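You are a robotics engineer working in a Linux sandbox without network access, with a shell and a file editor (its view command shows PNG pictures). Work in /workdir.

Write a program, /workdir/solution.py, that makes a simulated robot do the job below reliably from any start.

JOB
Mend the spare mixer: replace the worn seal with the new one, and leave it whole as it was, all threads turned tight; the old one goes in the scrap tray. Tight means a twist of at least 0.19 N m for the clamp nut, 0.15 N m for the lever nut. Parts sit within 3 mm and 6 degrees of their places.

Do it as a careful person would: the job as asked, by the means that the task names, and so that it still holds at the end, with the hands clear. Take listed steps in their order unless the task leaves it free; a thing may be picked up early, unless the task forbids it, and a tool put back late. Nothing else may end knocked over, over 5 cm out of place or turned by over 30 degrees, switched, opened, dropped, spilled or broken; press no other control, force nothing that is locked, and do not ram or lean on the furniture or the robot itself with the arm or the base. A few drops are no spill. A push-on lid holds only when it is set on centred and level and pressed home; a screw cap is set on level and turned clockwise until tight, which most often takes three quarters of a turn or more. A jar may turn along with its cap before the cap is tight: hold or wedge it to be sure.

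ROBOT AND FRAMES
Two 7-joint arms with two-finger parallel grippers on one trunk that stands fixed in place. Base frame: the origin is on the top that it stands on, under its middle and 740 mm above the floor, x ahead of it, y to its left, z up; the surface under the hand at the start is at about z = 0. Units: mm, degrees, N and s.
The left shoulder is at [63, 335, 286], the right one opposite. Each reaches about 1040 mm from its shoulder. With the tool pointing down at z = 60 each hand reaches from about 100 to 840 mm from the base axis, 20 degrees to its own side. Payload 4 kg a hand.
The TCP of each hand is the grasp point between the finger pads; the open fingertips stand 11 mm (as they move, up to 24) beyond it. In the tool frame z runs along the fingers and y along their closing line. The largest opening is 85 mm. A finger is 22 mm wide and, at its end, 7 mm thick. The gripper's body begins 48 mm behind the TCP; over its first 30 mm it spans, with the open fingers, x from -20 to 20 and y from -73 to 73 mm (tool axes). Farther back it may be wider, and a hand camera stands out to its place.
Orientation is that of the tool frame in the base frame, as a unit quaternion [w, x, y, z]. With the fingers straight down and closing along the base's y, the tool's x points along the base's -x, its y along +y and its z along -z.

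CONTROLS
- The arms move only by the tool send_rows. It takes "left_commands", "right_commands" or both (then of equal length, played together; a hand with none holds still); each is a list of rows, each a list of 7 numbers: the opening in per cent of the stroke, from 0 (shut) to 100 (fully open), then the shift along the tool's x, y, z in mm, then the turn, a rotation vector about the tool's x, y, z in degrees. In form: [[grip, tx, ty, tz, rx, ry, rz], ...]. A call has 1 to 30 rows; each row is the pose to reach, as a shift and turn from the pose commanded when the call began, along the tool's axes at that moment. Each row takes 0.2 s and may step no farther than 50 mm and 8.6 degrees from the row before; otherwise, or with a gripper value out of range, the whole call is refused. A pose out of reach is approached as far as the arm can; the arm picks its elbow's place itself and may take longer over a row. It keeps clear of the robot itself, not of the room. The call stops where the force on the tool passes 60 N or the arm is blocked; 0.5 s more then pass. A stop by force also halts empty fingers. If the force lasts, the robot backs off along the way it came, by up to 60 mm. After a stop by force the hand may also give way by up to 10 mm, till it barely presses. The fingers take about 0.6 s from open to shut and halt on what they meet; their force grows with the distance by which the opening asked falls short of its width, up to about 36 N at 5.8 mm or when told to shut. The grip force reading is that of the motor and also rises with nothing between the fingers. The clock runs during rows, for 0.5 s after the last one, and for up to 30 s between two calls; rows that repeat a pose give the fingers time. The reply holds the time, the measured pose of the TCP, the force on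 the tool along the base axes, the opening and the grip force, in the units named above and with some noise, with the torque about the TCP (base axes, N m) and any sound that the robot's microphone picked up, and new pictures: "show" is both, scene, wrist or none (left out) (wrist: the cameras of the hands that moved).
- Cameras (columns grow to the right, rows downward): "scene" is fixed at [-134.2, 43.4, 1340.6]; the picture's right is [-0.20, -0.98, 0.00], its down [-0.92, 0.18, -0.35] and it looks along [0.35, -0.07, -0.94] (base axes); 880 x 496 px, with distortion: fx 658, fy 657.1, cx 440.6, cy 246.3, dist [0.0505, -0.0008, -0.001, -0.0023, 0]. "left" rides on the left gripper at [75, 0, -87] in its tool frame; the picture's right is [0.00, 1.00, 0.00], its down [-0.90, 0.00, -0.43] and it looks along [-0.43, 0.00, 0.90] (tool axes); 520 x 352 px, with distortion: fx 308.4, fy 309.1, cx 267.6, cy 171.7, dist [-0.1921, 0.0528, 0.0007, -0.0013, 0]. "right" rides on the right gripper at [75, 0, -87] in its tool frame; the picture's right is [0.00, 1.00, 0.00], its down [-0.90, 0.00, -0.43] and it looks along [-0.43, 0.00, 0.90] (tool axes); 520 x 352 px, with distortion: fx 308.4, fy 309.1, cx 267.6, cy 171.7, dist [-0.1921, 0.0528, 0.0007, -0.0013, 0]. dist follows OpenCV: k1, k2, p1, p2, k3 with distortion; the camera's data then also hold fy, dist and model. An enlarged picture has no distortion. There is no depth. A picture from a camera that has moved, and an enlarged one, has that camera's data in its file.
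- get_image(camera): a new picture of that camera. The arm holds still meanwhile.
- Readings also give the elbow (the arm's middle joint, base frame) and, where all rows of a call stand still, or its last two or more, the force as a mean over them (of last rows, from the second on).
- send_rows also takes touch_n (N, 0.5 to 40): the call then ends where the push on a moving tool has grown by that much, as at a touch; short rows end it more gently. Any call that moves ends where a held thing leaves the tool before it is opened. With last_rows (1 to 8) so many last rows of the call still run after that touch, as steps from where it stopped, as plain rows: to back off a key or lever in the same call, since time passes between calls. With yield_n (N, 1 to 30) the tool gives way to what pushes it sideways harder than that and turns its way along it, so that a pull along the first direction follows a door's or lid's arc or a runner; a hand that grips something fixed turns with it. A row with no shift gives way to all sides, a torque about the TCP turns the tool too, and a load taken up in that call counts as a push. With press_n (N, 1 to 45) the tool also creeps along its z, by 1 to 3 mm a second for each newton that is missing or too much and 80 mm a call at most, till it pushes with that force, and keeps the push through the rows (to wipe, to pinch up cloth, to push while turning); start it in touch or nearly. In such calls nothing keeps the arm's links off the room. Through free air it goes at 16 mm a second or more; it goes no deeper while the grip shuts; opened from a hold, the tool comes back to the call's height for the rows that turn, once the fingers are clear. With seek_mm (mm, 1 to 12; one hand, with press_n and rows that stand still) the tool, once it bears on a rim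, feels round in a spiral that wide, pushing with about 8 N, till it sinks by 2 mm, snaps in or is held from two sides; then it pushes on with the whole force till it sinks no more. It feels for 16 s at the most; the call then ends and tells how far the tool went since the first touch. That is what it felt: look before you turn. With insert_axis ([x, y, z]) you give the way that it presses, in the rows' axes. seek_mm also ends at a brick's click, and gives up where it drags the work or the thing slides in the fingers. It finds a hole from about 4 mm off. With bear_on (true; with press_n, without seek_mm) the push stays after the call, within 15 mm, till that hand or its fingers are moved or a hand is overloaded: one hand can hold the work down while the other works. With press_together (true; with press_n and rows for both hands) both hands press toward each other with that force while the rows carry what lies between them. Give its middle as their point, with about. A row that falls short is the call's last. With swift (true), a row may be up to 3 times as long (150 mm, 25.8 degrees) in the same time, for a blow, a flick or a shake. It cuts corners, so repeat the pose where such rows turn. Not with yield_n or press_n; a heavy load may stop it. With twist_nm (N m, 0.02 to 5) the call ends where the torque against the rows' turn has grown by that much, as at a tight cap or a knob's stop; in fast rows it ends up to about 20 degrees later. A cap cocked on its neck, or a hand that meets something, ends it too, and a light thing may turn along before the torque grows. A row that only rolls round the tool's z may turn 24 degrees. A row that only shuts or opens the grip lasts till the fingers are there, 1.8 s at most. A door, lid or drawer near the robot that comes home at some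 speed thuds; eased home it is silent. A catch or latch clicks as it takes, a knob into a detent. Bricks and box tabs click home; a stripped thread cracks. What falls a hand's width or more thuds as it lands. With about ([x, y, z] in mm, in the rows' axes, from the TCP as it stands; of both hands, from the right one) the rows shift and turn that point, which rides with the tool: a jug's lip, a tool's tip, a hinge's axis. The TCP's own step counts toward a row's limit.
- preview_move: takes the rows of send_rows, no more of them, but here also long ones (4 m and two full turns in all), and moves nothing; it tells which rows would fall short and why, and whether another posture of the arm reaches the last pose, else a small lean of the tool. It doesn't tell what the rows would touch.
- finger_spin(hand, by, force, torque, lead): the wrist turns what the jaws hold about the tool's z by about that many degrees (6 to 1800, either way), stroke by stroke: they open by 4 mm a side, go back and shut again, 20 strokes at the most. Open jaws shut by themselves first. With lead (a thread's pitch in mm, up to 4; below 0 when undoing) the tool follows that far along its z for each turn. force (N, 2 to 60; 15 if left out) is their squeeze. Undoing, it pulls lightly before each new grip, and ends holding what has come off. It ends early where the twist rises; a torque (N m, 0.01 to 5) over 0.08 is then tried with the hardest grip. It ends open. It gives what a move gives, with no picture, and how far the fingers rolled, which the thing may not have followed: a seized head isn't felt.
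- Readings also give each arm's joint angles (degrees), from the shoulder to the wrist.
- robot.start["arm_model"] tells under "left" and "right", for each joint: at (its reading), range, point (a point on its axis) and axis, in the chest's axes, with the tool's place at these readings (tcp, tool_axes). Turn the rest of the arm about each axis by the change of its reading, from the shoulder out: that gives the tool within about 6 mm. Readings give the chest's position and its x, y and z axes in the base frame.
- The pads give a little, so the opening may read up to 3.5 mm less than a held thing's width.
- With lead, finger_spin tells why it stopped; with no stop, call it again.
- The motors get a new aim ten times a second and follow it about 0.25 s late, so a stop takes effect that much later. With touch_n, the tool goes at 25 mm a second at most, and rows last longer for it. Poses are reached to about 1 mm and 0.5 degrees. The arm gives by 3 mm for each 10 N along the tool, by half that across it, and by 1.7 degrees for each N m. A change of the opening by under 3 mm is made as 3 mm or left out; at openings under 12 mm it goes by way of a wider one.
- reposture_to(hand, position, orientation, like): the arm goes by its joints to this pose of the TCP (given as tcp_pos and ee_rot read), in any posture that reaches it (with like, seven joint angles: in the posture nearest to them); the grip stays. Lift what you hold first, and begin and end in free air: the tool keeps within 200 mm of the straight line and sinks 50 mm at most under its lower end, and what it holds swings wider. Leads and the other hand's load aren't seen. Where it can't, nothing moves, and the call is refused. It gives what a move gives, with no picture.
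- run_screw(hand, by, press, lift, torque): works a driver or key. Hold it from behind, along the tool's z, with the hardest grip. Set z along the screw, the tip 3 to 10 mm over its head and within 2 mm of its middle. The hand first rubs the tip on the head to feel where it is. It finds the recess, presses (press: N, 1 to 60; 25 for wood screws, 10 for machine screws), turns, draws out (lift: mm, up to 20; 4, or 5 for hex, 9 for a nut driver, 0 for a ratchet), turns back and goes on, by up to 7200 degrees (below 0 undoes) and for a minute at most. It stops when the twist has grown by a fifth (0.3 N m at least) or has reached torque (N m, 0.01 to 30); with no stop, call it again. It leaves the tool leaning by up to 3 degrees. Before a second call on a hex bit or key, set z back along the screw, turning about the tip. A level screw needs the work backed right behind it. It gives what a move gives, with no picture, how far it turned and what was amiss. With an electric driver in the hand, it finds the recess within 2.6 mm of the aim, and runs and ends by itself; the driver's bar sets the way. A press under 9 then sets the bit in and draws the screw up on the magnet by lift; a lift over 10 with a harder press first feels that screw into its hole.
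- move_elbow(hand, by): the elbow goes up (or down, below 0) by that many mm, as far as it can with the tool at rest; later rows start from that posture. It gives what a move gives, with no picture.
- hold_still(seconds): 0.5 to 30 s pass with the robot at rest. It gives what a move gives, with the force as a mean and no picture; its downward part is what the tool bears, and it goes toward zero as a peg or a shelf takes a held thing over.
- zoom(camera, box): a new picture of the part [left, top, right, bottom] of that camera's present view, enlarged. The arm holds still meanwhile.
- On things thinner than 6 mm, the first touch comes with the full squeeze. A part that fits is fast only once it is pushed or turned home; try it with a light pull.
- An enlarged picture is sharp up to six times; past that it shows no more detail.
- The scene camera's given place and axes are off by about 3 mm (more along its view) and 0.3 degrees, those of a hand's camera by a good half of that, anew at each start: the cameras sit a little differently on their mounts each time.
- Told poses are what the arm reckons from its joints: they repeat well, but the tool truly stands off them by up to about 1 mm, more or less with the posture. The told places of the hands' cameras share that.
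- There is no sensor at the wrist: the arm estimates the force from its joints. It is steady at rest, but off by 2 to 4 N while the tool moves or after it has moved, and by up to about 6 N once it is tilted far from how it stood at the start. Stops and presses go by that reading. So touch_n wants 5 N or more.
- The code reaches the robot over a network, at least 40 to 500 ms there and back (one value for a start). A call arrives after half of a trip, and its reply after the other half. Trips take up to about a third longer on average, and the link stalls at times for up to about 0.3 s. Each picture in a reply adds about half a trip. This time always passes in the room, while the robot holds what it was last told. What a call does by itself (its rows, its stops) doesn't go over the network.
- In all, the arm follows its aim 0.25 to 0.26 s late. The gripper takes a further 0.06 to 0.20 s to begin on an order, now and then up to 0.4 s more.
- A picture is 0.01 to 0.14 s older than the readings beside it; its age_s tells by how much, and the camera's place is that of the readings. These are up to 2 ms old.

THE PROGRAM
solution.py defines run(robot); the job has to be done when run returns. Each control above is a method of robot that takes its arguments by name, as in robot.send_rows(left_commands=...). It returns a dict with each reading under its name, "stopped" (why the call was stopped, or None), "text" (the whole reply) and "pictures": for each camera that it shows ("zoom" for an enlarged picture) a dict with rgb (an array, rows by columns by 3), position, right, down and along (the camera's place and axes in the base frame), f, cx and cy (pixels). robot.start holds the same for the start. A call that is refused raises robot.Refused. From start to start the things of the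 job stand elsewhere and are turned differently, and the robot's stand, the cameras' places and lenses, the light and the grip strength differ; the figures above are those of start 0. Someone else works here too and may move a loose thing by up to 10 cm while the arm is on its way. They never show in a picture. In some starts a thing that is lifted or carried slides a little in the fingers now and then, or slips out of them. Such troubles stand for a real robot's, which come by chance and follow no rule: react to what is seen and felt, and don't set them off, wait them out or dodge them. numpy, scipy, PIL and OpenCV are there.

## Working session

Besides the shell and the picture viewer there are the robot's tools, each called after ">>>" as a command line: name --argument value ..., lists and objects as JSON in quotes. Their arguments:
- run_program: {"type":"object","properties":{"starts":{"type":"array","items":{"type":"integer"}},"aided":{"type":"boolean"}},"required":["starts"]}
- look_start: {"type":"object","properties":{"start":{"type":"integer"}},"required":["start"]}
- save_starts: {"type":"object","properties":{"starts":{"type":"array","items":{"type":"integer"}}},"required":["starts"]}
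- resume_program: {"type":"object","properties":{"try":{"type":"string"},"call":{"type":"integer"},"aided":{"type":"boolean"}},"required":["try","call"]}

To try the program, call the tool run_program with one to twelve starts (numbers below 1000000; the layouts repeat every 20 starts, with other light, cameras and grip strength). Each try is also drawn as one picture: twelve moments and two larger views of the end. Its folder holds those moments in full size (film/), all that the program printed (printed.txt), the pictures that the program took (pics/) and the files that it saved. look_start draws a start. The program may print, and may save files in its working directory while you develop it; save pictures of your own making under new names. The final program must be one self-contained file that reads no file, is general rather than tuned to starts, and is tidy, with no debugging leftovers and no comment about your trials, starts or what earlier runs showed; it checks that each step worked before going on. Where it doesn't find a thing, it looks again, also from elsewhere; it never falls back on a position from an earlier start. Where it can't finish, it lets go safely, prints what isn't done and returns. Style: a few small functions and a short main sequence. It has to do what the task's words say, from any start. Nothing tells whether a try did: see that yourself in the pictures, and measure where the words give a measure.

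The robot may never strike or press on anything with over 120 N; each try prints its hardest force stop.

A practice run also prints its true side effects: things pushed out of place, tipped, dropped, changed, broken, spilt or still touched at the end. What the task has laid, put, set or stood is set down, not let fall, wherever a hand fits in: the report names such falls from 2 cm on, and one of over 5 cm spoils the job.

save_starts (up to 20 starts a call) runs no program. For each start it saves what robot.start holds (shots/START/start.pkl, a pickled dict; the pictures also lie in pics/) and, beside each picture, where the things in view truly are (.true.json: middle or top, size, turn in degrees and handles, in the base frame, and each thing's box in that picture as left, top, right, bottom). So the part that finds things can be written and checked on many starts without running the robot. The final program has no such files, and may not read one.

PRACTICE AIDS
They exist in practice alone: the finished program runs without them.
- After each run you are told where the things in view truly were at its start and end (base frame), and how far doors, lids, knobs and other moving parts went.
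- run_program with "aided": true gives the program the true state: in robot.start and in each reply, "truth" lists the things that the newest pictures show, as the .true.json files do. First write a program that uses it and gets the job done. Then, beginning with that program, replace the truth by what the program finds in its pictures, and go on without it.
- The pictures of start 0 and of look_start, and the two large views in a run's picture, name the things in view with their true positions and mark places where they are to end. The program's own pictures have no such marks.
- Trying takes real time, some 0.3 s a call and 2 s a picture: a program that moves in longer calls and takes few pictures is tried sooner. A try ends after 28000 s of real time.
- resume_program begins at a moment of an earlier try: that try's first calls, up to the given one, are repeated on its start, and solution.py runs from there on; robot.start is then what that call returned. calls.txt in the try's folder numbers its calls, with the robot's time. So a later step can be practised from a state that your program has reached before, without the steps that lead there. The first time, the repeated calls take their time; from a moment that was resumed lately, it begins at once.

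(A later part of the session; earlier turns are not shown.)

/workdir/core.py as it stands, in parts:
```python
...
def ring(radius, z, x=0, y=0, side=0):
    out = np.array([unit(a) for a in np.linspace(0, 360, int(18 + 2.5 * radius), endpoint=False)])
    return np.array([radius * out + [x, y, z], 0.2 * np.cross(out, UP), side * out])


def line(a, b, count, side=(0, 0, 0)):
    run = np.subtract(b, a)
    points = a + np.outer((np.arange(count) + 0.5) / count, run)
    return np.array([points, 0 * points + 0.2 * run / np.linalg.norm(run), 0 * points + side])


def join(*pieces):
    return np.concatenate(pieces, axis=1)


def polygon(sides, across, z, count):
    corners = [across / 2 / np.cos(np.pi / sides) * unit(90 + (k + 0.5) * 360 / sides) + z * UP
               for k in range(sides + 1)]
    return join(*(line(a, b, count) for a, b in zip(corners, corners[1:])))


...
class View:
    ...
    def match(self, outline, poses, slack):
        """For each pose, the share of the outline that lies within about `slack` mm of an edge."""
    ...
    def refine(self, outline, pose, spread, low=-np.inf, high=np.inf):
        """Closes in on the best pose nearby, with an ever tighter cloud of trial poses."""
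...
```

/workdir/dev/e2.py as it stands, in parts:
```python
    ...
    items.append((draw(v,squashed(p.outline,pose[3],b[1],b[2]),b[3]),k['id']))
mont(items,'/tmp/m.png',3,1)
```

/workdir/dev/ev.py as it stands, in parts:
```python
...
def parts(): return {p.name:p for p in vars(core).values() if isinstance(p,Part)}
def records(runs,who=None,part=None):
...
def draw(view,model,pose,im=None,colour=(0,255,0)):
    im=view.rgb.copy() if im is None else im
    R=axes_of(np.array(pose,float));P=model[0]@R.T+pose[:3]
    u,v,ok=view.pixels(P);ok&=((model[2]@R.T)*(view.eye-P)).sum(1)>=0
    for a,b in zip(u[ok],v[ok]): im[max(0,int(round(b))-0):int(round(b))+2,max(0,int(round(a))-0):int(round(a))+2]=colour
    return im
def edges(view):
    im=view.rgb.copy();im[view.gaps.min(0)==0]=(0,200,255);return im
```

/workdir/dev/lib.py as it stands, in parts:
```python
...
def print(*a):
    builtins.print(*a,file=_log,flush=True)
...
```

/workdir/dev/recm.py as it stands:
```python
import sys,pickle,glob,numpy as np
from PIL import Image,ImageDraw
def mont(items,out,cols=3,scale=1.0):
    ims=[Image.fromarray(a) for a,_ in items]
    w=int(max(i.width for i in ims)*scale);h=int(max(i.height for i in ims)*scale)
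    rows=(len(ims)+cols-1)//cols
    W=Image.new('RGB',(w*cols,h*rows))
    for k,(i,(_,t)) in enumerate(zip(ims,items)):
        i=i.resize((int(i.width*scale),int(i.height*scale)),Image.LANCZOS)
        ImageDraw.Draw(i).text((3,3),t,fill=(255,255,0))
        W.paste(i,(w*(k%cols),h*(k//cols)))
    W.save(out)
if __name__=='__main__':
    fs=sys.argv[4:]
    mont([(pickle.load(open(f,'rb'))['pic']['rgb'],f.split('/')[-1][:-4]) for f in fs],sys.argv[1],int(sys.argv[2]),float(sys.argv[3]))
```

```bash
cd /workdir; sed -n '/== pick new seal/,$p' runs/019_start42/log.txt | cut -c1-200 | grep -v -E "travel|release|close_on|>> [0-9.]+ times"; echo; tail -32 runs/019_start43/log.txt | cut -c1-200 | head -16
```

```text
== pick new seal t=335.0 call=139
[140] t=337.4 use l  p=[390.4, 207.2, 299.3] F=[0.5, -0.7, -1.8] Mz=-0.33 w=85.2 gf=0.0 j=[67, 9, 55, 101, -7, 73, -32] 
[141] t=342.3 use l reposture_to p=[400.7, 449.5, 380.5] F=[0.3, -0.4, -0.7] Mz=-0.08 w=85.2 gf=0.0 j=[-17, 6, 2, 86, 0, 87, 1] 
[142] t=347.6 use r reposture_to p=[327.1, -20.2, 330.1] F=[0.7, -0.2, -0.5] Mz=0.23 w=85.2 gf=0.1 j=[47, 13, -2, 86, 0, 80, 0] 
== calibrate seal's seat t=347.6 call=142
   >> right joints allow a turn about the tool's z of: [240.0, -240.0]
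[144] t=352.4 calibrate r  p=[326.8, -19.8, 143.9] F=[0.1, -0.9, 0.7] Mz=0.17 w=85.2 gf=0.1 j=[97, 48, 82, 109, -52, 71, -57] 
  FIND 145 calibrate seal's seat [0.74, 0.73, 0.73] [327.7 -21.2  77.1 179.5   0.    0. ]  0.3s
[146] t=355.4 calibrate r  p=[328.3, -20.4, 143.7] F=[-0.6, 0.1, 0.8] Mz=0.01 w=85.2 gf=0.1 j=[47, 25, -1, 107, 0, 46, 1] 
  FIND 147 calibrate seal's seat [0.72, 0.72, 0.72] [329.5 -21.4  76.4 180.6   0.    0. ]  0.2s
[148] t=358.5 calibrate r  p=[327.9, -20.3, 144.1] F=[-0.6, 0.3, 1.1] Mz=0.08 w=85.2 gf=0.1 j=[3, 54, -82, 106, 57, 73, 57] 
  FIND 149 calibrate seal's seat [0.78, 0.78, 0.78] [329.3 -18.1  76.9 179.3   0.    0. ]  0.2s
  CAL right [328.7 -20.1] [-0.   1.6 -0.8]
  FIND 151 locate new seal [0.62, 0.62, 0.62] [ 217.7  154.    18.  -170.9    0.     0. ] err=[ 0.7  1.  -0.5] 2.1 tilt=0.0 0.7s
[153] t=367.3 pick r  p=[217.8, 154.3, 72.9] F=[0.2, 0.1, 1.5] Mz=0.41 w=85.2 gf=0.1 j=[66, 42, -8, 91, 7, 46, -38] 
  FIND 154 pick new seal [0.8, 0.8, 0.8] [ 217.4  152.9   18.  -172.6    0.     0. ] err=[ 0.4 -0.1 -0.5] 0.4 tilt=0.0 0.3s
[155] t=369.6 pick r  p=[216.4, 152.5, 42.3] F=[0.6, 0.4, 1.2] Mz=0.24 w=49.2 gf=0.0 j=[67, 45, -7, 93, 7, 42, -38] 
[157] t=372.1 pick r  p=[216.7, 153.3, 73.1] F=[0.3, 0.3, -1.1] Mz=0.1 w=33.2 gf=44.0 j=[66, 42, -8, 91, 7, 46, -38] 
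== put_on new seal t=372.1 call=157
  FIND 159 measure_hold new seal [0.62, 0.61, 0.61] [  1.2  -0.2 -24.2 149.3  -0.3   0. ] err=[1.  0.1 0.7] 1.5 tilt=2.0 0.4s
  FIND 159 measure_hold new seal [0.82, 0.82, 0.81] [ -0.9   0.  -27.3 148.4   1.2  -1.1] err=[-0.9 -0.8 -2.4] 0.6 tilt=2.0 0.3s
[160] t=376.9 put_on r  p=[329.9, -18.4, 132.5] F=[-0.2, -0.5, 1.1] Mz=0.22 w=33.2 gf=44.1 j=[44, 27, -6, 106, 4, 47, -22] 
[161] t=379.2 put_on r {'touch_n': 7} p=[329.0, -19.3, 111.2] F=[0.1, -0.8, 2.0] Mz=0.21 w=33.2 gf=43.7 j=[44, 29, -6, 108, 5, 43, -22] STOP stopped in row 7 (right hand): the force on the tool change
[163] t=381.9 put_on r  p=[329.7, -19.1, 141.1] F=[0.5, 0.0, -1.2] Mz=0.18 w=48.8 gf=0.1 j=[44, 25, -6, 107, 4, 47, -22] 
[164] t=383.6 inspect r  p=[329.3, -19.4, 141.0] F=[0.4, 0.1, 0.1] Mz=0.22 w=85.2 gf=0.0 j=[34, 27, -20, 106, 13, 48, -12] 
  FIND 165 inspect new seal [0.78, 0.78, 0.78] [329.  -20.7  84.1 180.1   0.    0. ] err=[-0.  -0.7 -2.4] 0.1 tilt=0.0 0.3s
== pick cartridge t=383.6 call=165
[166] t=386.1 use r  p=[328.8, -19.4, 300.7] F=[0.2, 0.4, -0.8] Mz=0.17 w=85.2 gf=0.0 j=[31, 16, -23, 89, 7, 75, -6] 
[167] t=390.7 use r reposture_to p=[299.8, -619.8, 380.0] F=[0.5, 0.2, -0.7] Mz=0.01 w=85.2 gf=0.1 j=[-49, 8, 1, 83, 0, 87, 0] 
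[168] t=394.8 use l reposture_to p=[328.5, -21.1, 329.8] F=[0.4, -0.4, -0.8] Mz=-0.17 w=85.2 gf=0.0 j=[51, 18, -1, 80, 0, 81, 0] 
  FIND 170 locate cartridge [0.61, 0.61, 0.61] [ 431.8  459.9    0.  -215.2    0.     0. ] err=[-2.2 -1.1 -0.5] 0.8 tilt=0.0 1.0s
[172] t=405.7 pick l  p=[434.4, 460.8, 123.2] F=[0.8, 0.2, 0.0] Mz=-0.06 w=85.2 gf=0.1 j=[7, 29, 36, 112, -23, 46, 33] 
  FIND 173 pick cartridge [0.64, 0.64, 0.64] [ 431.6  460.2    0.  -128.1    0.     0. ] err=[-2.4 -0.8 -0.5] -2.1 tilt=0.0 0.4s
[174] t=409.4 pick l  p=[434.1, 460.5, 40.2] F=[0.1, -0.3, -0.2] Mz=-0.04 w=49.2 gf=0.1 j=[0, 38, 28, 116, -32, 33, 40] 
[176] t=412.7 pick l  p=[434.5, 461.4, 70.7] F=[0.2, 0.2, -1.9] Mz=-0.15 w=35.6 gf=43.5 j=[3, 34, 32, 115, -29, 38, 38] 
== put_on cartridge t=412.7 call=176
  FIND 178 measure_hold cartridge [0.57, 0.57, 0.56] [  -1.8   -0.4  -40.2 -131.3    0.1    0. ] err=[-2.2 -0.3  0.1] 4.6 tilt=0.0 0.4s
  FIND 178 measure_hold cartridge [0.59, 0.58, 0.58] [  -2.    -0.4  -39.9 -133.3   -0.     0.6] err=[-2.3 -0.2  0.4] 2.7 tilt=0.0 0.4s
[179] t=419.7 put_on l  p=[329.5, -20.6, 145.2] F=[0.8, -0.3, -1.5] Mz=-0.04 w=35.6 gf=43.8 j=[64, 28, 16, 101, -10, 50, 6] 
[180] t=421.4 put_on l {'touch_n': 7} p=[330.3, -21.6, 138.8] F=[0.4, -1.1, -0.4] Mz=-0.16 w=35.6 gf=43.8 j=[63, 29, 16, 102, -10, 49, 6] STOP stopped in row 4 (left hand): the force on the tool chang
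[181] t=422.8 put_on l {'touch_n': 10} p=[329.4, -21.1, 138.0] F=[0.2, -1.1, -0.6] Mz=-0.2 w=35.6 gf=43.9 j=[63, 29, 16, 102, -10, 49, 6] STOP stopped in row 3 (left hand): the force on the tool chang
[182] t=440.1 put_on l {'press_n': 10, 'seek_mm': 5} p=[328.5, -20.4, 132.9] F=[-1.7, 1.4, 7.3] Mz=-0.1 w=35.6 gf=43.3 j=[62, 29, 15, 102, -10, 48, 4] 
   >> left joints allow a turn about the tool's z of: [240.0, -230.0]
   >> the left tool went since the first touch: [-1.0, 1.0, -4.7]
[184] t=443.7 put_on l  p=[328.1, -19.9, 211.5] F=[1.3, -0.5, -1.0] Mz=-0.06 w=49.2 gf=0.0 j=[64, 23, 16, 96, -6, 61, 0] 
[185] t=445.4 inspect l  p=[326.9, -20.3, 211.5] F=[1.2, -0.2, -0.5] Mz=-0.09 w=85.2 gf=0.0 j=[63, 23, 14, 96, -6, 61, 6] 
  FIND 186 inspect cartridge [0.58, 0.58, 0.58] [328.2 -20.5  95.  179.9   0.    0. ] err=[-0.8 -0.5  1.5] -0.1 tilt=0.0 0.5s
== pick clamp nut t=445.4 call=186
  FIND 188 locate clamp nut [0.8, 0.8, 0.8] [311.  129.9   0.  -61.6   0.    0. ] err=[-2.   0.9  0. ] -1.6 tilt=0.0 0.5s
[190] t=452.6 pick l  p=[310.0, 131.4, 100.3] F=[0.9, -0.9, 0.1] Mz=-0.17 w=85.2 gf=0.1 j=[49, 21, 14, 126, -9, 32, 33] 
  FIND 191 pick clamp nut [0.66, 0.62, 0.62] [310.9 129.5   0.  -58.    0.    0. ] err=[-2.1  0.5  0. ] 2.0 tilt=0.0 0.2s
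[192] t=455.1 pick l  p=[309.6, 130.9, 54.2] F=[0.7, 0.1, 0.5] Mz=-0.06 w=58.0 gf=0.0 j=[47, 28, 11, 129, -13, 23, 33] 
[194] t=458.4 pick l  p=[309.3, 130.9, 84.7] F=[1.4, -0.3, -2.2] Mz=-0.19 w=43.2 gf=43.4 j=[49, 24, 13, 127, -11, 29, 31] 
== put_on clamp nut t=458.4 call=194
  FIND 196 measure_hold clamp nut [0.47, 0.47, 0.45] [ -0.5  -0.  -58.    0.3  -0.4   0. ] err=[-5.  -3.3 -3.1] -0.0 tilt=1.0 0.2s
  FIND 196 measure_hold clamp nut [0.87, 0.86, 0.83] [  3.    0.7 -55.3   0.3  -0.1  -1.3] err=[-2.6 -0.6 -0.4] 0.0 tilt=1.0 0.2s
[197] t=464.9 put_on l  p=[325.9, -22.6, 231.4] F=[0.3, 0.5, -1.9] Mz=-0.08 w=43.2 gf=43.3 j=[94, 34, 68, 94, -33, 75, -56] 
[198] t=470.9 put_on l {'touch_n': 7} p=[325.6, -23.2, 137.2] F=[1.6, -3.5, -1.5] Mz=-0.15 w=43.2 gf=43.6 j=[90, 41, 61, 103, -42, 62, -50] STOP stopped in row 26 (left hand): the force on the tool ch
== screw_on clamp nut t=470.9 call=198
[199] t=476.7 screw_on l {'twist_nm': 0.5} p=[332.1, -18.0, 136.8] F=[5.8, -2.3, -4.1] Mz=-0.14 w=43.2 gf=43.5 j=[60, 29, 13, 102, -9, 49, 100] 
[201] t=484.4 screw_on l  p=[327.8, -18.9, 140.1] F=[0.4, -0.8, -0.8] Mz=-0.08 w=58.9 gf=0.2 j=[91, 40, 61, 103, -40, 61, -51] 
[203] t=489.4 screw_on l {'twist_nm': 0.5} p=[328.1, -21.0, 140.4] F=[2.9, -2.3, 0.7] Mz=-0.19 w=43.2 gf=43.8 j=[25, 35, -40, 100, 27, 54, 65] 
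[205] t=493.6 screw_on l  p=[327.7, -19.9, 139.9] F=[1.1, 0.0, -0.3] Mz=-0.14 w=58.4 gf=0.0 j=[98, 60, 91, 103, -61, 84, -33] 
[207] t=498.7 screw_on l {'twist_nm': 0.5} p=[328.2, -20.9, 139.9] F=[2.2, -1.7, 3.1] Mz=-0.11 w=43.2 gf=43.5 j=[25, 35, -40, 100, 27, 53, 65] 
[209] t=502.9 screw_on l  p=[327.2, -19.7, 138.7] F=[0.5, -1.2, -0.9] Mz=-0.13 w=58.4 gf=0.1 j=[98, 60, 91, 103, -61, 84, -33] 
[211] t=508.1 screw_on l {'twist_nm': 0.5} p=[328.3, -21.1, 139.0] F=[1.6, -2.9, 0.8] Mz=-0.01 w=43.2 gf=43.1 j=[25, 35, -40, 101, 28, 53, 65] 
[213] t=512.6 screw_on l  p=[327.0, -19.9, 138.5] F=[1.6, -0.8, -0.9] Mz=-0.03 w=58.4 gf=0.0 j=[98, 60, 91, 103, -61, 84, -33] 
[215] t=517.8 screw_on l {'twist_nm': 0.5} p=[328.7, -20.7, 138.8] F=[2.4, -1.2, 1.8] Mz=-0.15 w=43.2 gf=43.0 j=[25, 35, -41, 101, 28, 53, 65] 
[217] t=522.0 screw_on l  p=[326.9, -19.6, 137.5] F=[1.3, -0.9, -0.8] Mz=-0.01 w=58.4 gf=0.2 j=[98, 60, 90, 104, -61, 83, -33] 
[219] t=527.1 screw_on l {'twist_nm': 0.5} p=[328.2, -20.8, 137.8] F=[1.8, -2.9, 3.6] Mz=0.3 w=43.2 gf=43.5 j=[25, 35, -40, 101, 28, 53, 64] 
[221] t=531.7 screw_on l  p=[327.2, -19.8, 136.5] F=[1.3, -0.7, -0.6] Mz=-0.05 w=58.4 gf=0.1 j=[98, 60, 90, 104, -61, 83, -33] 
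[223] t=534.7 screw_on l {'twist_nm': 0.5} p=[328.7, -20.3, 136.8] F=[0.8, -1.5, -1.1] Mz=0.77 w=43.2 gf=42.5 j=[98, 59, 89, 104, -60, 82, -33] STOP stopped in row 2 (left hand): the torque grew by th
[224] t=547.5 g l finger_spin{'by': 45, 'force': 60, 'lead': 1.5, 'torque': 0.3} p=[329.2, -20.2, 136.8] F=[0.8, -0.1, -0.1] Mz=-0.15 w=64.3 gf=0.1 j=[98, 58, 88, 103, -60, 81, -34] STOP the twist at 
   >> fingers rolled: 0.0
   >> strokes: 2
   >> stopped: the twist at the wrist rose to the torque asked for
[226] t=551.1 put_on l  p=[328.5, -19.9, 215.9] F=[0.4, -0.4, -1.0] Mz=-0.21 w=58.4 gf=0.0 j=[99, 53, 94, 97, -52, 89, -38] 
[227] t=553.1 inspect l  p=[326.6, -20.7, 216.0] F=[0.5, 0.4, -1.1] Mz=-0.06 w=85.2 gf=0.1 j=[72, 23, 28, 96, -12, 62, 13] 
  FIND 228 inspect clamp nut [0.61, 0.6, 0.49] [326.3 -19.3  76.5 156.9   0.    0. ] err=[-2.7  0.7 -1.5] -1.1 tilt=0.0 0.2s
== pick cover t=553.1 call=228
  FIND 230 locate cover [0.59, 0.59, 0.59] [ 510.7  389.5    0.  -128.4    0.     0. ] err=[-1.3 -0.5  0. ] 0.0 tilt=0.0 0.4s
[232] t=563.0 pick l  p=[508.4, 389.5, 109.3] F=[0.5, -0.8, -0.6] Mz=-0.14 w=85.2 gf=0.1 j=[19, 37, 42, 102, -31, 51, 30] 
  FIND 233 pick cover [0.75, 0.74, 0.74] [ 510.1  389.2    0.  -128.4    0.     0. ] err=[-1.9 -0.8  0. ] 0.0 tilt=0.0 0.2s
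[234] t=565.8 pick l  p=[507.5, 389.0, 59.6] F=[0.9, -1.1, -0.3] Mz=-0.05 w=69.2 gf=0.1 j=[16, 42, 37, 105, -36, 44, 33] 
[236] t=569.1 pick l  p=[507.8, 389.1, 89.9] F=[0.7, -1.1, -1.7] Mz=-0.08 w=55.2 gf=43.5 j=[18, 39, 39, 104, -33, 48, 30] 
== put_on cover t=569.1 call=236
  FIND 238 measure_hold cover [0.68, 0.67, 0.09] [   3.1   -1.   -60.  -135.    -0.3    0. ] err=[-2.  -0.9  0.4] 0.0 tilt=0.0 0.3s
  FIND 238 measure_hold cover [0.86, 0.86, 0.86] [   2.2   -0.3  -60.9 -135.     0.2    0.2] err=[-1.9  0.2 -0.5] 0.0 tilt=0.0 0.2s
[239] t=576.0 put_on l  p=[325.9, -19.4, 240.7] F=[0.2, -1.7, -0.7] Mz=-0.21 w=55.2 gf=43.4 j=[71, 21, 26, 93, -11, 66, 11] 
[240] t=579.4 put_on l {'touch_n': 7} p=[325.8, -19.5, 197.6] F=[0.8, 0.3, 0.9] Mz=-0.12 w=55.2 gf=43.5 j=[70, 24, 25, 98, -12, 59, 12] STOP stopped in row 13 (left hand): the force on the tool change
[241] t=580.7 put_on l {'touch_n': 10} p=[325.9, -19.6, 197.6] F=[0.7, 0.5, 1.0] Mz=-0.02 w=55.2 gf=43.9 j=[70, 24, 25, 98, -12, 59, 12] STOP stopped in row 3 (left hand): the force on the tool change
[242] t=588.9 put_on l {'press_n': 10, 'seek_mm': 5} p=[325.8, -17.1, 137.3] F=[1.0, 0.0, 0.9] Mz=-0.09 w=55.2 gf=44.0 j=[67, 29, 22, 104, -14, 48, 15] STOP stopped in row 8 (left hand): it sank and b
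   >> left joints allow a turn about the tool's z of: [230.0, -240.0]
   >> the left tool went since the first touch: [0.0, 2.3, -60.2]
[243] t=591.3 put_on l {'touch_n': 25} p=[325.7, -16.9, 136.0] F=[1.0, -0.2, -2.6] Mz=0.04 w=55.2 gf=43.4 j=[67, 29, 22, 104, -14, 48, 14] STOP stopped in row 7 (left hand): the force on the tool chan
   >> heard: snap
[245] t=595.0 put_on l  p=[325.9, -17.2, 216.7] F=[1.0, -0.2, -0.2] Mz=-0.12 w=69.2 gf=0.1 j=[68, 23, 23, 96, -10, 63, 10] 
[246] t=596.6 inspect l  p=[328.1, -21.2, 216.5] F=[1.2, -0.5, 0.1] Mz=-0.19 w=85.2 gf=0.0 j=[68, 23, 23, 95, -10, 63, 10] 
  FIND 247 inspect cover [0.67, 0.67] [326.5 -19.3  75.3 179.3   0.    0. ] err=[-2.5  0.7 -0.7] 0.0 tilt=0.0 0.2s
== pick lever t=596.6 call=247
  FIND 249 locate lever [0.5, 0.49, 0.49] [ 389.3  370.5    0.  -180.9    0.     0. ] err=[-2.2  0.1  0. ] 0.1 tilt=0.0 0.9s
  FIND 249 locate lever [0.5, 0.5, 0.5] [ 389.3  370.5    0.  -180.9    0.     0. ] err=[-2.2  0.1  0. ] 0.1 tilt=0.0 22.1s
  FIND 251 locate lever [0.48, 0.48, 0.48] [ 389.7  370.5    0.  -181.     0.     0. ] err=[-1.8  0.1  0. ] 0.0 tilt=0.0 0.9s
  FIND 251 locate lever [0.48, 0.48, 0.48] [ 389.7  370.5    0.  -180.9    0.     0. ] err=[-1.8  0.1  0. ] 0.1 tilt=0.0 20.9s
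  FIND 253 locate lever [0.55, 0.54, 0.43] [ 389.6  371.6    0.  -180.     0.     0. ] err=[-1.9  1.2  0. ] 1.0 tilt=0.0 1.0s
[255] t=655.8 pick l  p=[389.0, 373.2, 62.2] F=[1.2, -0.1, -0.2] Mz=0.05 w=85.2 gf=0.1 j=[17, 31, 33, 127, -33, 30, 41] 
  FIND 256 pick lever [0.64, 0.64, 0.63] [ 390.4  369.6    0.  -181.     0.     0. ] err=[-1.1 -0.8  0. ] 0.0 tilt=0.0 0.3s
[257] t=658.2 pick l  p=[390.1, 371.0, 26.6] F=[0.9, -0.6, -0.1] Mz=-0.03 w=56.0 gf=0.1 j=[12, 35, 26, 128, -38, 23, 46] 
[259] t=661.4 pick l  p=[389.9, 370.5, 57.2] F=[0.0, -0.3, -1.1] Mz=-0.07 w=42.4 gf=43.9 j=[16, 31, 31, 127, -33, 29, 42] 
== put_on lever t=661.4 call=259
  FIND 261 measure_hold lever [0.63, 0.63, 0.62] [   1.2    0.1  -25.3 -179.6   -0.3    0. ] err=[-1.6 -0.9  2.2] 0.4 tilt=0.0 0.3s
  FIND 261 measure_hold lever [0.69, 0.68, 0.67] [   1.2    0.1  -25.4 -180.9    0.2   -1.7] err=[-1.7 -0.8  2.1] -0.9 tilt=0.0 0.4s
[262] t=668.1 put_on l  p=[326.9, -20.8, 205.7] F=[1.4, -1.3, -1.1] Mz=0.0 w=42.4 gf=43.2 j=[74, 25, 31, 96, -14, 62, -37] 
[263] t=671.1 put_on l {'touch_n': 7} p=[327.6, -20.9, 174.2] F=[1.0, -0.4, 0.6] Mz=0.05 w=42.4 gf=43.5 j=[73, 27, 30, 99, -16, 57, -35] STOP stopped in row 11 (left hand): the force on the tool chang
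[265] t=674.1 put_on l  p=[326.6, -20.8, 216.5] F=[1.7, -1.4, -0.7] Mz=-0.2 w=56.4 gf=0.1 j=[74, 24, 31, 95, -13, 63, -38] 
[266] t=675.8 inspect l  p=[327.1, -21.0, 216.2] F=[1.4, -0.1, -1.2] Mz=-0.28 w=85.2 gf=0.1 j=[44, 23, -11, 94, 5, 62, -3] 
  FIND 267 inspect lever [0.68, 0.67, 0.58] [327.4 -20.9 149.6 180.5   0.    0. ] err=[-1.1 -0.9  3.6] 0.5 tilt=3.0 0.3s
== pick lever nut t=675.8 call=267
  FIND 269 locate lever nut [0.89, 0.89, 0.89] [449.  329.9   0.   -8.    0.    0. ] err=[-1.  -1.1 -0.5] 0.0 tilt=0.0 0.4s
[271] t=684.6 pick l  p=[449.2, 329.5, 56.6] F=[1.0, -1.0, 0.5] Mz=-0.06 w=85.2 gf=0.2 j=[3, 33, 5, 116, -5, 30, 12] 
  FIND 272 pick lever nut [0.9, 0.9, 0.9] [449.3 329.9   0.   -8.    0.    0. ] err=[-0.7 -1.1 -0.5] 0.0 tilt=0.0 0.2s
[273] t=687.5 pick l  p=[449.4, 329.7, 27.1] F=[0.5, -1.1, 0.3] Mz=-0.13 w=39.6 gf=0.1 j=[3, 37, 4, 117, -5, 25, 13] 
[275] t=690.4 pick l  p=[448.8, 329.5, 57.5] F=[0.7, -0.5, -1.0] Mz=-0.01 w=25.6 gf=43.8 j=[3, 33, 5, 116, -5, 30, 12] 
== put_on lever nut t=690.4 call=275
  FIND 277 measure_hold lever nut [0.75, 0.75, 0.28] [  1.8   1.3 -25.6  -0.    0.2   0. ] err=[-1.1 -0.1  1.2] 0.0 tilt=1.0 0.2s
  FIND 277 measure_hold lever nut [0.81, 0.81, 0.66] [  0.4   1.2 -27.2   0.   -0.1   1.4] err=[-1.6 -1.4 -0.4] 0.0 tilt=1.0 0.2s
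[278] t=698.4 put_on l  p=[326.9, -23.3, 205.0] F=[0.7, -0.5, -0.1] Mz=-0.02 w=25.6 gf=43.6 j=[83, 28, 44, 96, -21, 64, -98] 
[279] t=700.0 put_on l {'touch_n': 7} p=[327.6, -23.0, 199.9] F=[0.7, -0.8, 0.5] Mz=-0.07 w=25.6 gf=43.2 j=[82, 28, 44, 97, -21, 63, -98] STOP stopped in row 4 (left hand): the force on the tool chang
== screw_on lever nut t=700.0 call=279
[280] t=706.7 screw_on l {'twist_nm': 0.5} p=[328.3, -20.3, 199.5] F=[1.3, -1.6, 2.9] Mz=-0.04 w=25.6 gf=44.2 j=[45, 24, -9, 97, 4, 58, 95] 
[281] t=708.1 screw_on l {'twist_nm': 0.5} p=[328.2, -20.7, 199.5] F=[1.1, -2.2, 3.3] Mz=-0.31 w=25.6 gf=43.3 j=[43, 24, -13, 96, 6, 58, 114] 
[283] t=713.9 screw_on l  p=[327.0, -20.5, 198.1] F=[0.2, -0.4, -0.1] Mz=-0.05 w=39.6 gf=0.0 j=[100, 54, 94, 99, -54, 87, -67] 
[285] t=719.5 screw_on l {'twist_nm': 0.5} p=[327.2, -21.0, 198.0] F=[0.9, 0.2, 1.6] Mz=-0.17 w=25.6 gf=43.2 j=[15, 37, -59, 96, 34, 67, 88] 
[287] t=724.9 screw_on l  p=[326.6, -20.9, 198.0] F=[1.3, -1.0, -0.5] Mz=-0.12 w=39.2 gf=0.0 j=[100, 49, 88, 99, -50, 82, -71] 
[289] t=730.2 screw_on l {'twist_nm': 0.5} p=[327.5, -21.0, 197.6] F=[0.9, 0.5, 4.0] Mz=-0.13 w=25.6 gf=43.9 j=[16, 36, -59, 95, 34, 67, 89] 
[291] t=735.7 screw_on l  p=[327.1, -21.1, 196.6] F=[0.4, -0.7, 0.0] Mz=-0.06 w=39.2 gf=0.0 j=[99, 50, 88, 99, -50, 82, -70] 
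[293] t=741.0 screw_on l {'twist_nm': 0.5} p=[327.4, -20.3, 196.3] F=[1.5, -0.8, 2.3] Mz=-0.11 w=25.6 gf=44.1 j=[15, 37, -59, 96, 34, 66, 89] 
[295] t=746.2 screw_on l  p=[326.8, -21.4, 196.2] F=[1.8, -0.6, 0.3] Mz=-0.1 w=39.2 gf=0.1 j=[100, 51, 89, 99, -51, 83, -69] 
[297] t=751.8 screw_on l {'twist_nm': 0.5} p=[327.1, -21.0, 195.7] F=[0.6, 0.0, 2.4] Mz=0.04 w=25.6 gf=43.7 j=[16, 36, -57, 96, 33, 66, 90] 
[299] t=757.1 screw_on l  p=[326.3, -21.2, 195.3] F=[1.2, -1.8, 0.0] Mz=-0.15 w=39.2 gf=0.1 j=[100, 55, 94, 99, -55, 87, -67] 
[301] t=762.7 screw_on l {'twist_nm': 0.5} p=[327.2, -20.7, 195.0] F=[1.4, -1.1, 2.0] Mz=-0.16 w=25.6 gf=43.8 j=[17, 35, -55, 96, 32, 65, 91] 
[303] t=768.1 screw_on l  p=[327.1, -21.3, 194.7] F=[0.8, -0.2, -0.2] Mz=-0.12 w=39.2 gf=0.0 j=[100, 51, 89, 99, -52, 83, -69] 
[305] t=773.4 screw_on l {'twist_nm': 0.5} p=[327.2, -21.0, 194.8] F=[2.3, -0.9, 2.3] Mz=-0.07 w=25.2 gf=43.5 j=[17, 36, -57, 96, 33, 65, 90] 
[307] t=778.5 screw_on l  p=[327.2, -21.5, 194.1] F=[1.2, -0.6, 0.7] Mz=-0.11 w=39.2 gf=0.0 j=[100, 55, 94, 99, -55, 87, -66] 
[309] t=784.0 screw_on l {'twist_nm': 0.5} p=[327.7, -20.9, 193.6] F=[3.1, -0.7, 2.2] Mz=-0.12 w=25.2 gf=44.0 j=[17, 35, -55, 96, 31, 64, 91] 
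[311] t=789.4 screw_on l  p=[326.9, -20.9, 193.4] F=[0.8, -1.2, 0.3] Mz=-0.05 w=39.2 gf=0.1 j=[100, 53, 91, 99, -53, 84, -68] 
[313] t=795.0 screw_on l {'twist_nm': 0.5} p=[327.1, -20.9, 193.5] F=[1.5, 1.1, 1.7] Mz=0.02 w=25.2 gf=43.5 j=[16, 37, -59, 96, 35, 66, 88] 
[315] t=800.3 screw_on l  p=[327.3, -21.0, 192.3] F=[0.0, -0.5, 0.2] Mz=-0.06 w=39.2 gf=0.0 j=[100, 53, 91, 99, -53, 84, -68] 
[317] t=803.2 screw_on l {'twist_nm': 0.5} p=[327.1, -20.7, 191.9] F=[0.8, -1.5, -0.1] Mz=-0.1 w=25.6 gf=43.8 j=[93, 35, 63, 99, -33, 67, -46] STOP stopped in row 4 (left hand): the torque grew by the
[318] t=816.2 g l finger_spin{'by': 45, 'force': 60, 'lead': 1, 'torque': 0.22} p=[327.6, -20.4, 192.1] F=[1.7, -1.2, 0.0] Mz=-0.16 w=38.8 gf=0.1 j=[91, 33, 59, 99, -30, 65, -37] STOP the twist at the
   >> fingers rolled: 2.0
   >> strokes: 2
   >> stopped: the twist at the wrist rose to the torque asked for
[320] t=818.4 put_on l  p=[326.9, -20.4, 222.5] F=[1.1, -0.9, -1.3] Mz=-0.14 w=38.8 gf=0.1 j=[91, 31, 60, 96, -28, 69, -39] 
[321] t=820.5 inspect l  p=[327.3, -20.9, 221.9] F=[1.1, -1.9, 0.2] Mz=-0.36 w=84.8 gf=0.1 j=[57, 22, 7, 94, -3, 63, 4] 
  FIND 322 inspect lever nut [0.9, 0.9, 0.9] [327.1 -19.7 166.2 179.3   0.    0. ] err=[-1.9 -0.7 -0.3] 0.0 tilt=0.0 0.2s
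[323] t=822.7 run l  p=[327.3, -20.7, 320.0] F=[0.8, -0.4, -0.1] Mz=-0.03 w=84.8 gf=0.1 j=[57, 18, 7, 82, -2, 79, 3] 
END 822.7 {'lever nut': array([329. , -19. , 166.5, 391. ,   0. ]), 'lever': array([329.5, -18.6, 147. , 179. ,   0. ]), 'cover': array([329., -20.,  76., 172.,   0.]), 'clamp nut': array([329., -20.,

   >> 1.54 times; it has an f, cx and cy of its own
  FIND 113 inspect cartridge [0.69, 0.69, 0.61] [ 278.8 -120.2   95.3  189.     0.     0. ] err=[-0.2 -0.2  1.8] 7.0 tilt=0.0 0.5s
[114] t=287.5 take_off l  p=[276.8, -118.8, 216.5] F=[-0.1, 0.4, -1.3] Mz=-0.02 w=49.1 gf=0.1 j=[59, 30, -7, 83, 4, 66, -2] 
[115] t=289.6 take_off l  p=[277.3, -118.9, 132.4] F=[-0.2, 0.1, -0.3] Mz=0.15 w=49.1 gf=0.0 j=[60, 35, -5, 90, 4, 53, -2] 
[116] t=290.8 close_on l  p=[277.4, -118.7, 132.9] F=[0.1, 0.6, 0.2] Mz=0.12 w=35.3 gf=29.0 j=[60, 35, -5, 90, 4, 53, -2] 
[117] t=293.1 take_off l  p=[277.2, -119.8, 156.1] F=[0.0, 0.9, -0.5] Mz=0.16 w=35.3 gf=28.9 j=[60, 34, -5, 88, 3, 57, -2] 
== park cartridge t=293.1 call=117
[118] t=298.8 travel l  p=[559.1, 350.4, 151.8] F=[-23.9, -13.7, -5.2] Mz=-1.1 w=35.3 gf=28.7 j=[14, 33, 23, 93, -14, 52, 18] 
FAILED  recent call last):
  File "solution.py", line 796, in run
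    try: _run(r)
         ~~~~^^^
  File "solution.py", line 693, in run
    job.park(part)
    ~~~~~~~~^^^^^^
  File "solution.py", line 782, in g
```

View /workdir/runs/019_start42/film.png

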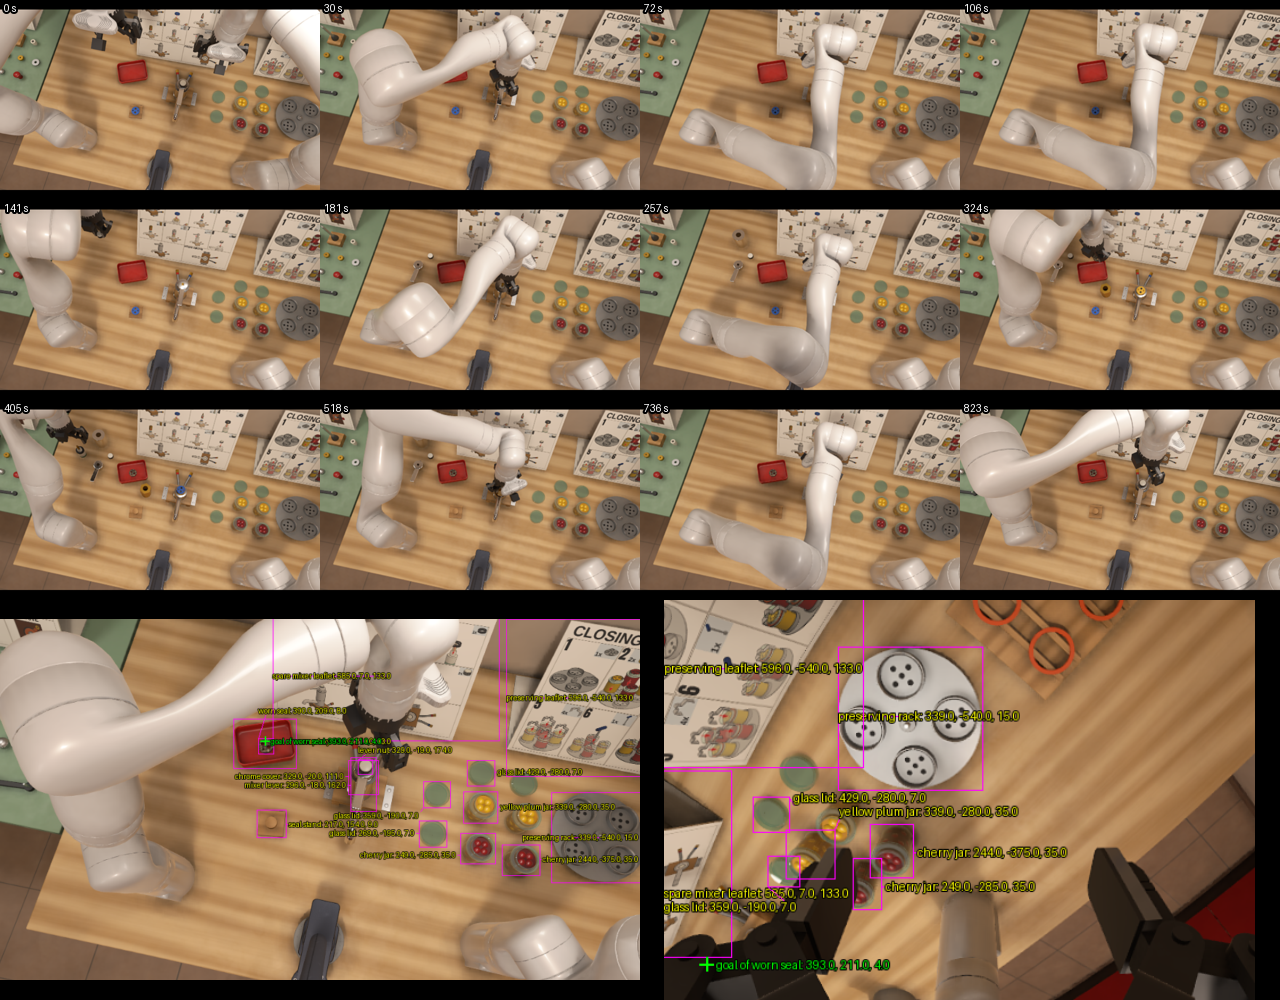

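```bash
cd /workdir/dev && grep CAL ../runs/019*/log.txt; cat > e3.py <<'E'
from ev import *
P=parts();items=[];seen=set()
for k in records('019',['locate','pick','inspect','measure_hold'],['lever']):
    if k['id'] in seen or not k['id'].startswith('019:42') or k['id'][-3:]<'100': continue
    seen.add(k['id'])
    p=P[k['part']];v=k['view'];s,pose=k['fits'][0]
    print(k['id'],k['who'],k['t'],pose,round(s,2))
    items.append((draw(v,p.outline,pose,edges(v)),k['id']+k['who']))
mont(items[:9],'/tmp/m.png',3,1)
E
python3 e3.py
```

```text
../runs/019_start42/log.txt:  CAL left [327.3 -20.8] [ 3.4 -0.3  3.6]
../runs/019_start42/log.txt:  CAL right [328.7 -20.1] [-0.   1.6 -0.8]
../runs/019_start43/log.txt:  CAL left [ 279.6 -120.2] [-1.4  0.  -4.5]
019:42/249 locate [391.5 370.4   0.  179.    0.    0. ] [ 389.3  370.5    0.  -180.9    0.     0. ] 0.5
019:42/251 locate [391.5 370.4   0.  179.    0.    0. ] [ 389.7  370.5    0.  -181.     0.     0. ] 0.48
019:42/253 locate [391.5 370.4   0.  179.    0.    0. ] [ 389.6  371.6    0.  -180.     0.     0. ] 0.55
019:42/256 pick [391.5 370.4   0.  179.    0.    0. ] [ 390.4  369.6    0.  -181.     0.     0. ] 0.64
019:42/261 measure_hold [   2.8    1.   -27.5 -180.     0.     0. ] [   1.2    0.1  -25.3 -179.6   -0.3    0. ] 0.63
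019:42/267 inspect [328.5 -20.  146.  180.    0.    0. ] [327.4 -20.9 149.6 180.5   0.    0. ] 0.68
```

View /tmp/m.png

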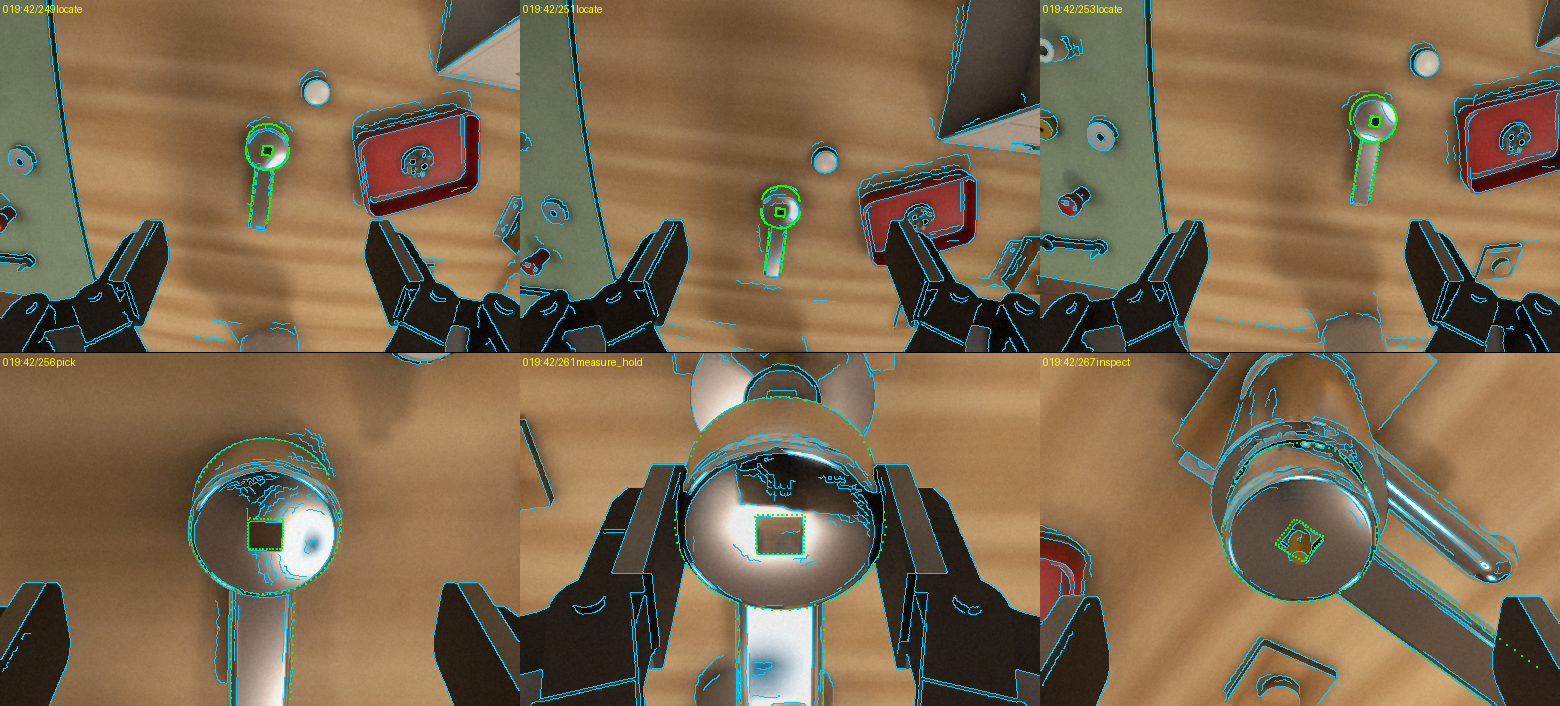

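```bash
cd /workdir/dev && cat > e4.py <<'E'
from ev import *
import itertools
P=parts()
recs=[];seen=set()
for k in records('018,019',['inspect','measure_hold','pick','locate'],['lever']):
    t=k['t'].copy()
    if k['id'] in seen or k['true'][4]>0: continue
    seen.add(k['id'])
    t[:2]=k['fits'][0][1][:2]
    if k['who']=='inspect': t[:2]=k['guess'][:2]; t[2]=147
    elif k['who']=='measure_hold': t[2]=-26.6
    recs.append((k,t))
def model(r1,z1,r2,z2,a,z3,w,h0,h1,L,sq=True):
    return join(ring(r1,z1,side=-1),ring(r2,z2,side=1),*([polygon(4,a,z3,10)] if sq else []),*(line((24,y,h0),(L,y,h1),20) for y in (-w,w)),line((L+1,-w,h1),(L+1,w,h1),8))
g=[21,19,21,.5,9.6,20,9.5,17,26,85]
sq=lambda k:k['id'][-3:]>'030'
def total(g): return np.mean([k['view'].match(model(*g,sq(k)),t[None],0.3)[0] for k,t in recs])
for it in range(6):
    for i,(k,t) in enumerate(recs):
        s,q=k['view'].refine(model(*g,sq(k)),t,[.7,.7,0.01,0.5,0.01,0.01]);recs[i]=(k,q)
    for rep in range(3):
      for j in range(len(g)):
        c=[g[:j]+[g[j]+d]+g[j+1:] for d in np.array([0,-2,-1,-.5,-.25,.25,.5,1,2])]
        g=max(c,key=total)
    print(round(total(g),3),[float(round(x,2)) for x in g])
for k,t in recs: print(k['id'],k['who'],t-k['t'],k['view'].match(model(*g,sq(k)),t[None],0.25))
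mont([(draw(k['view'],model(*g),t),k['id']) for k,t in recs[-6:]],'/tmp/m.png',3,1)
E
python3 e4.py
```

```text
0.6 [21.0, 19.0, 21.0, -0.5, 9.35, 20.25, 9.5, 17.0, 26.0, 85.0]
0.617 [21.0, 19.0, 21.0, -0.5, 9.35, 20.25, 9.5, 17.0, 26.0, 85.0]
0.619 [21.0, 19.0, 21.0, -0.5, 9.35, 20.25, 9.5, 17.0, 26.0, 85.0]
0.62 [21.0, 19.0, 21.0, -0.75, 9.35, 20.25, 9.5, 17.0, 26.0, 85.0]
0.622 [21.0, 19.0, 21.0, -0.75, 9.35, 20.25, 9.5, 17.0, 26.0, 85.0]
0.622 [21.0, 19.0, 21.0, -0.75, 9.35, 20.25, 9.5, 17.0, 26.0, 85.0]
018:21/019 inspect [-1.1  0.3  0.  -0.5 -0.  -0. ] [0.7]
018:25/019 inspect [-1.4  0.4  0.1 -0.9 -0.  -0. ] [0.7]
018:28/019 inspect [ 1.4  0.6  0.  -0.4 -0.   0. ] [0.6]
018:30/026 inspect [ 1.3  1.7  0.  -0.3 -0.  -0. ] [0.6]
019:42/019 inspect [-2.9 -0.   0.  -0.8  0.1  0.1] [0.7]
019:42/249 locate [-1.9 -0.3  0.  -0.1  0.  -0. ] [0.5]
019:42/251 locate [-1.6 -0.2  0.1 -0.4 -0.   0.1] [0.5]
019:42/253 locate [-2.4  0.8  0.   0.4  0.   0. ] [0.5]
019:42/256 pick [-1.8 -0.9  0.   0.1  0.  -0.1] [0.7]
019:42/261 measure_hold [-2.9 -0.9  0.9 -1.   0.  -0. ] [0.6]
019:43/019 inspect [ 0.2  0.3  0.1 -1.2 -0.  -0. ] [0.6]
```

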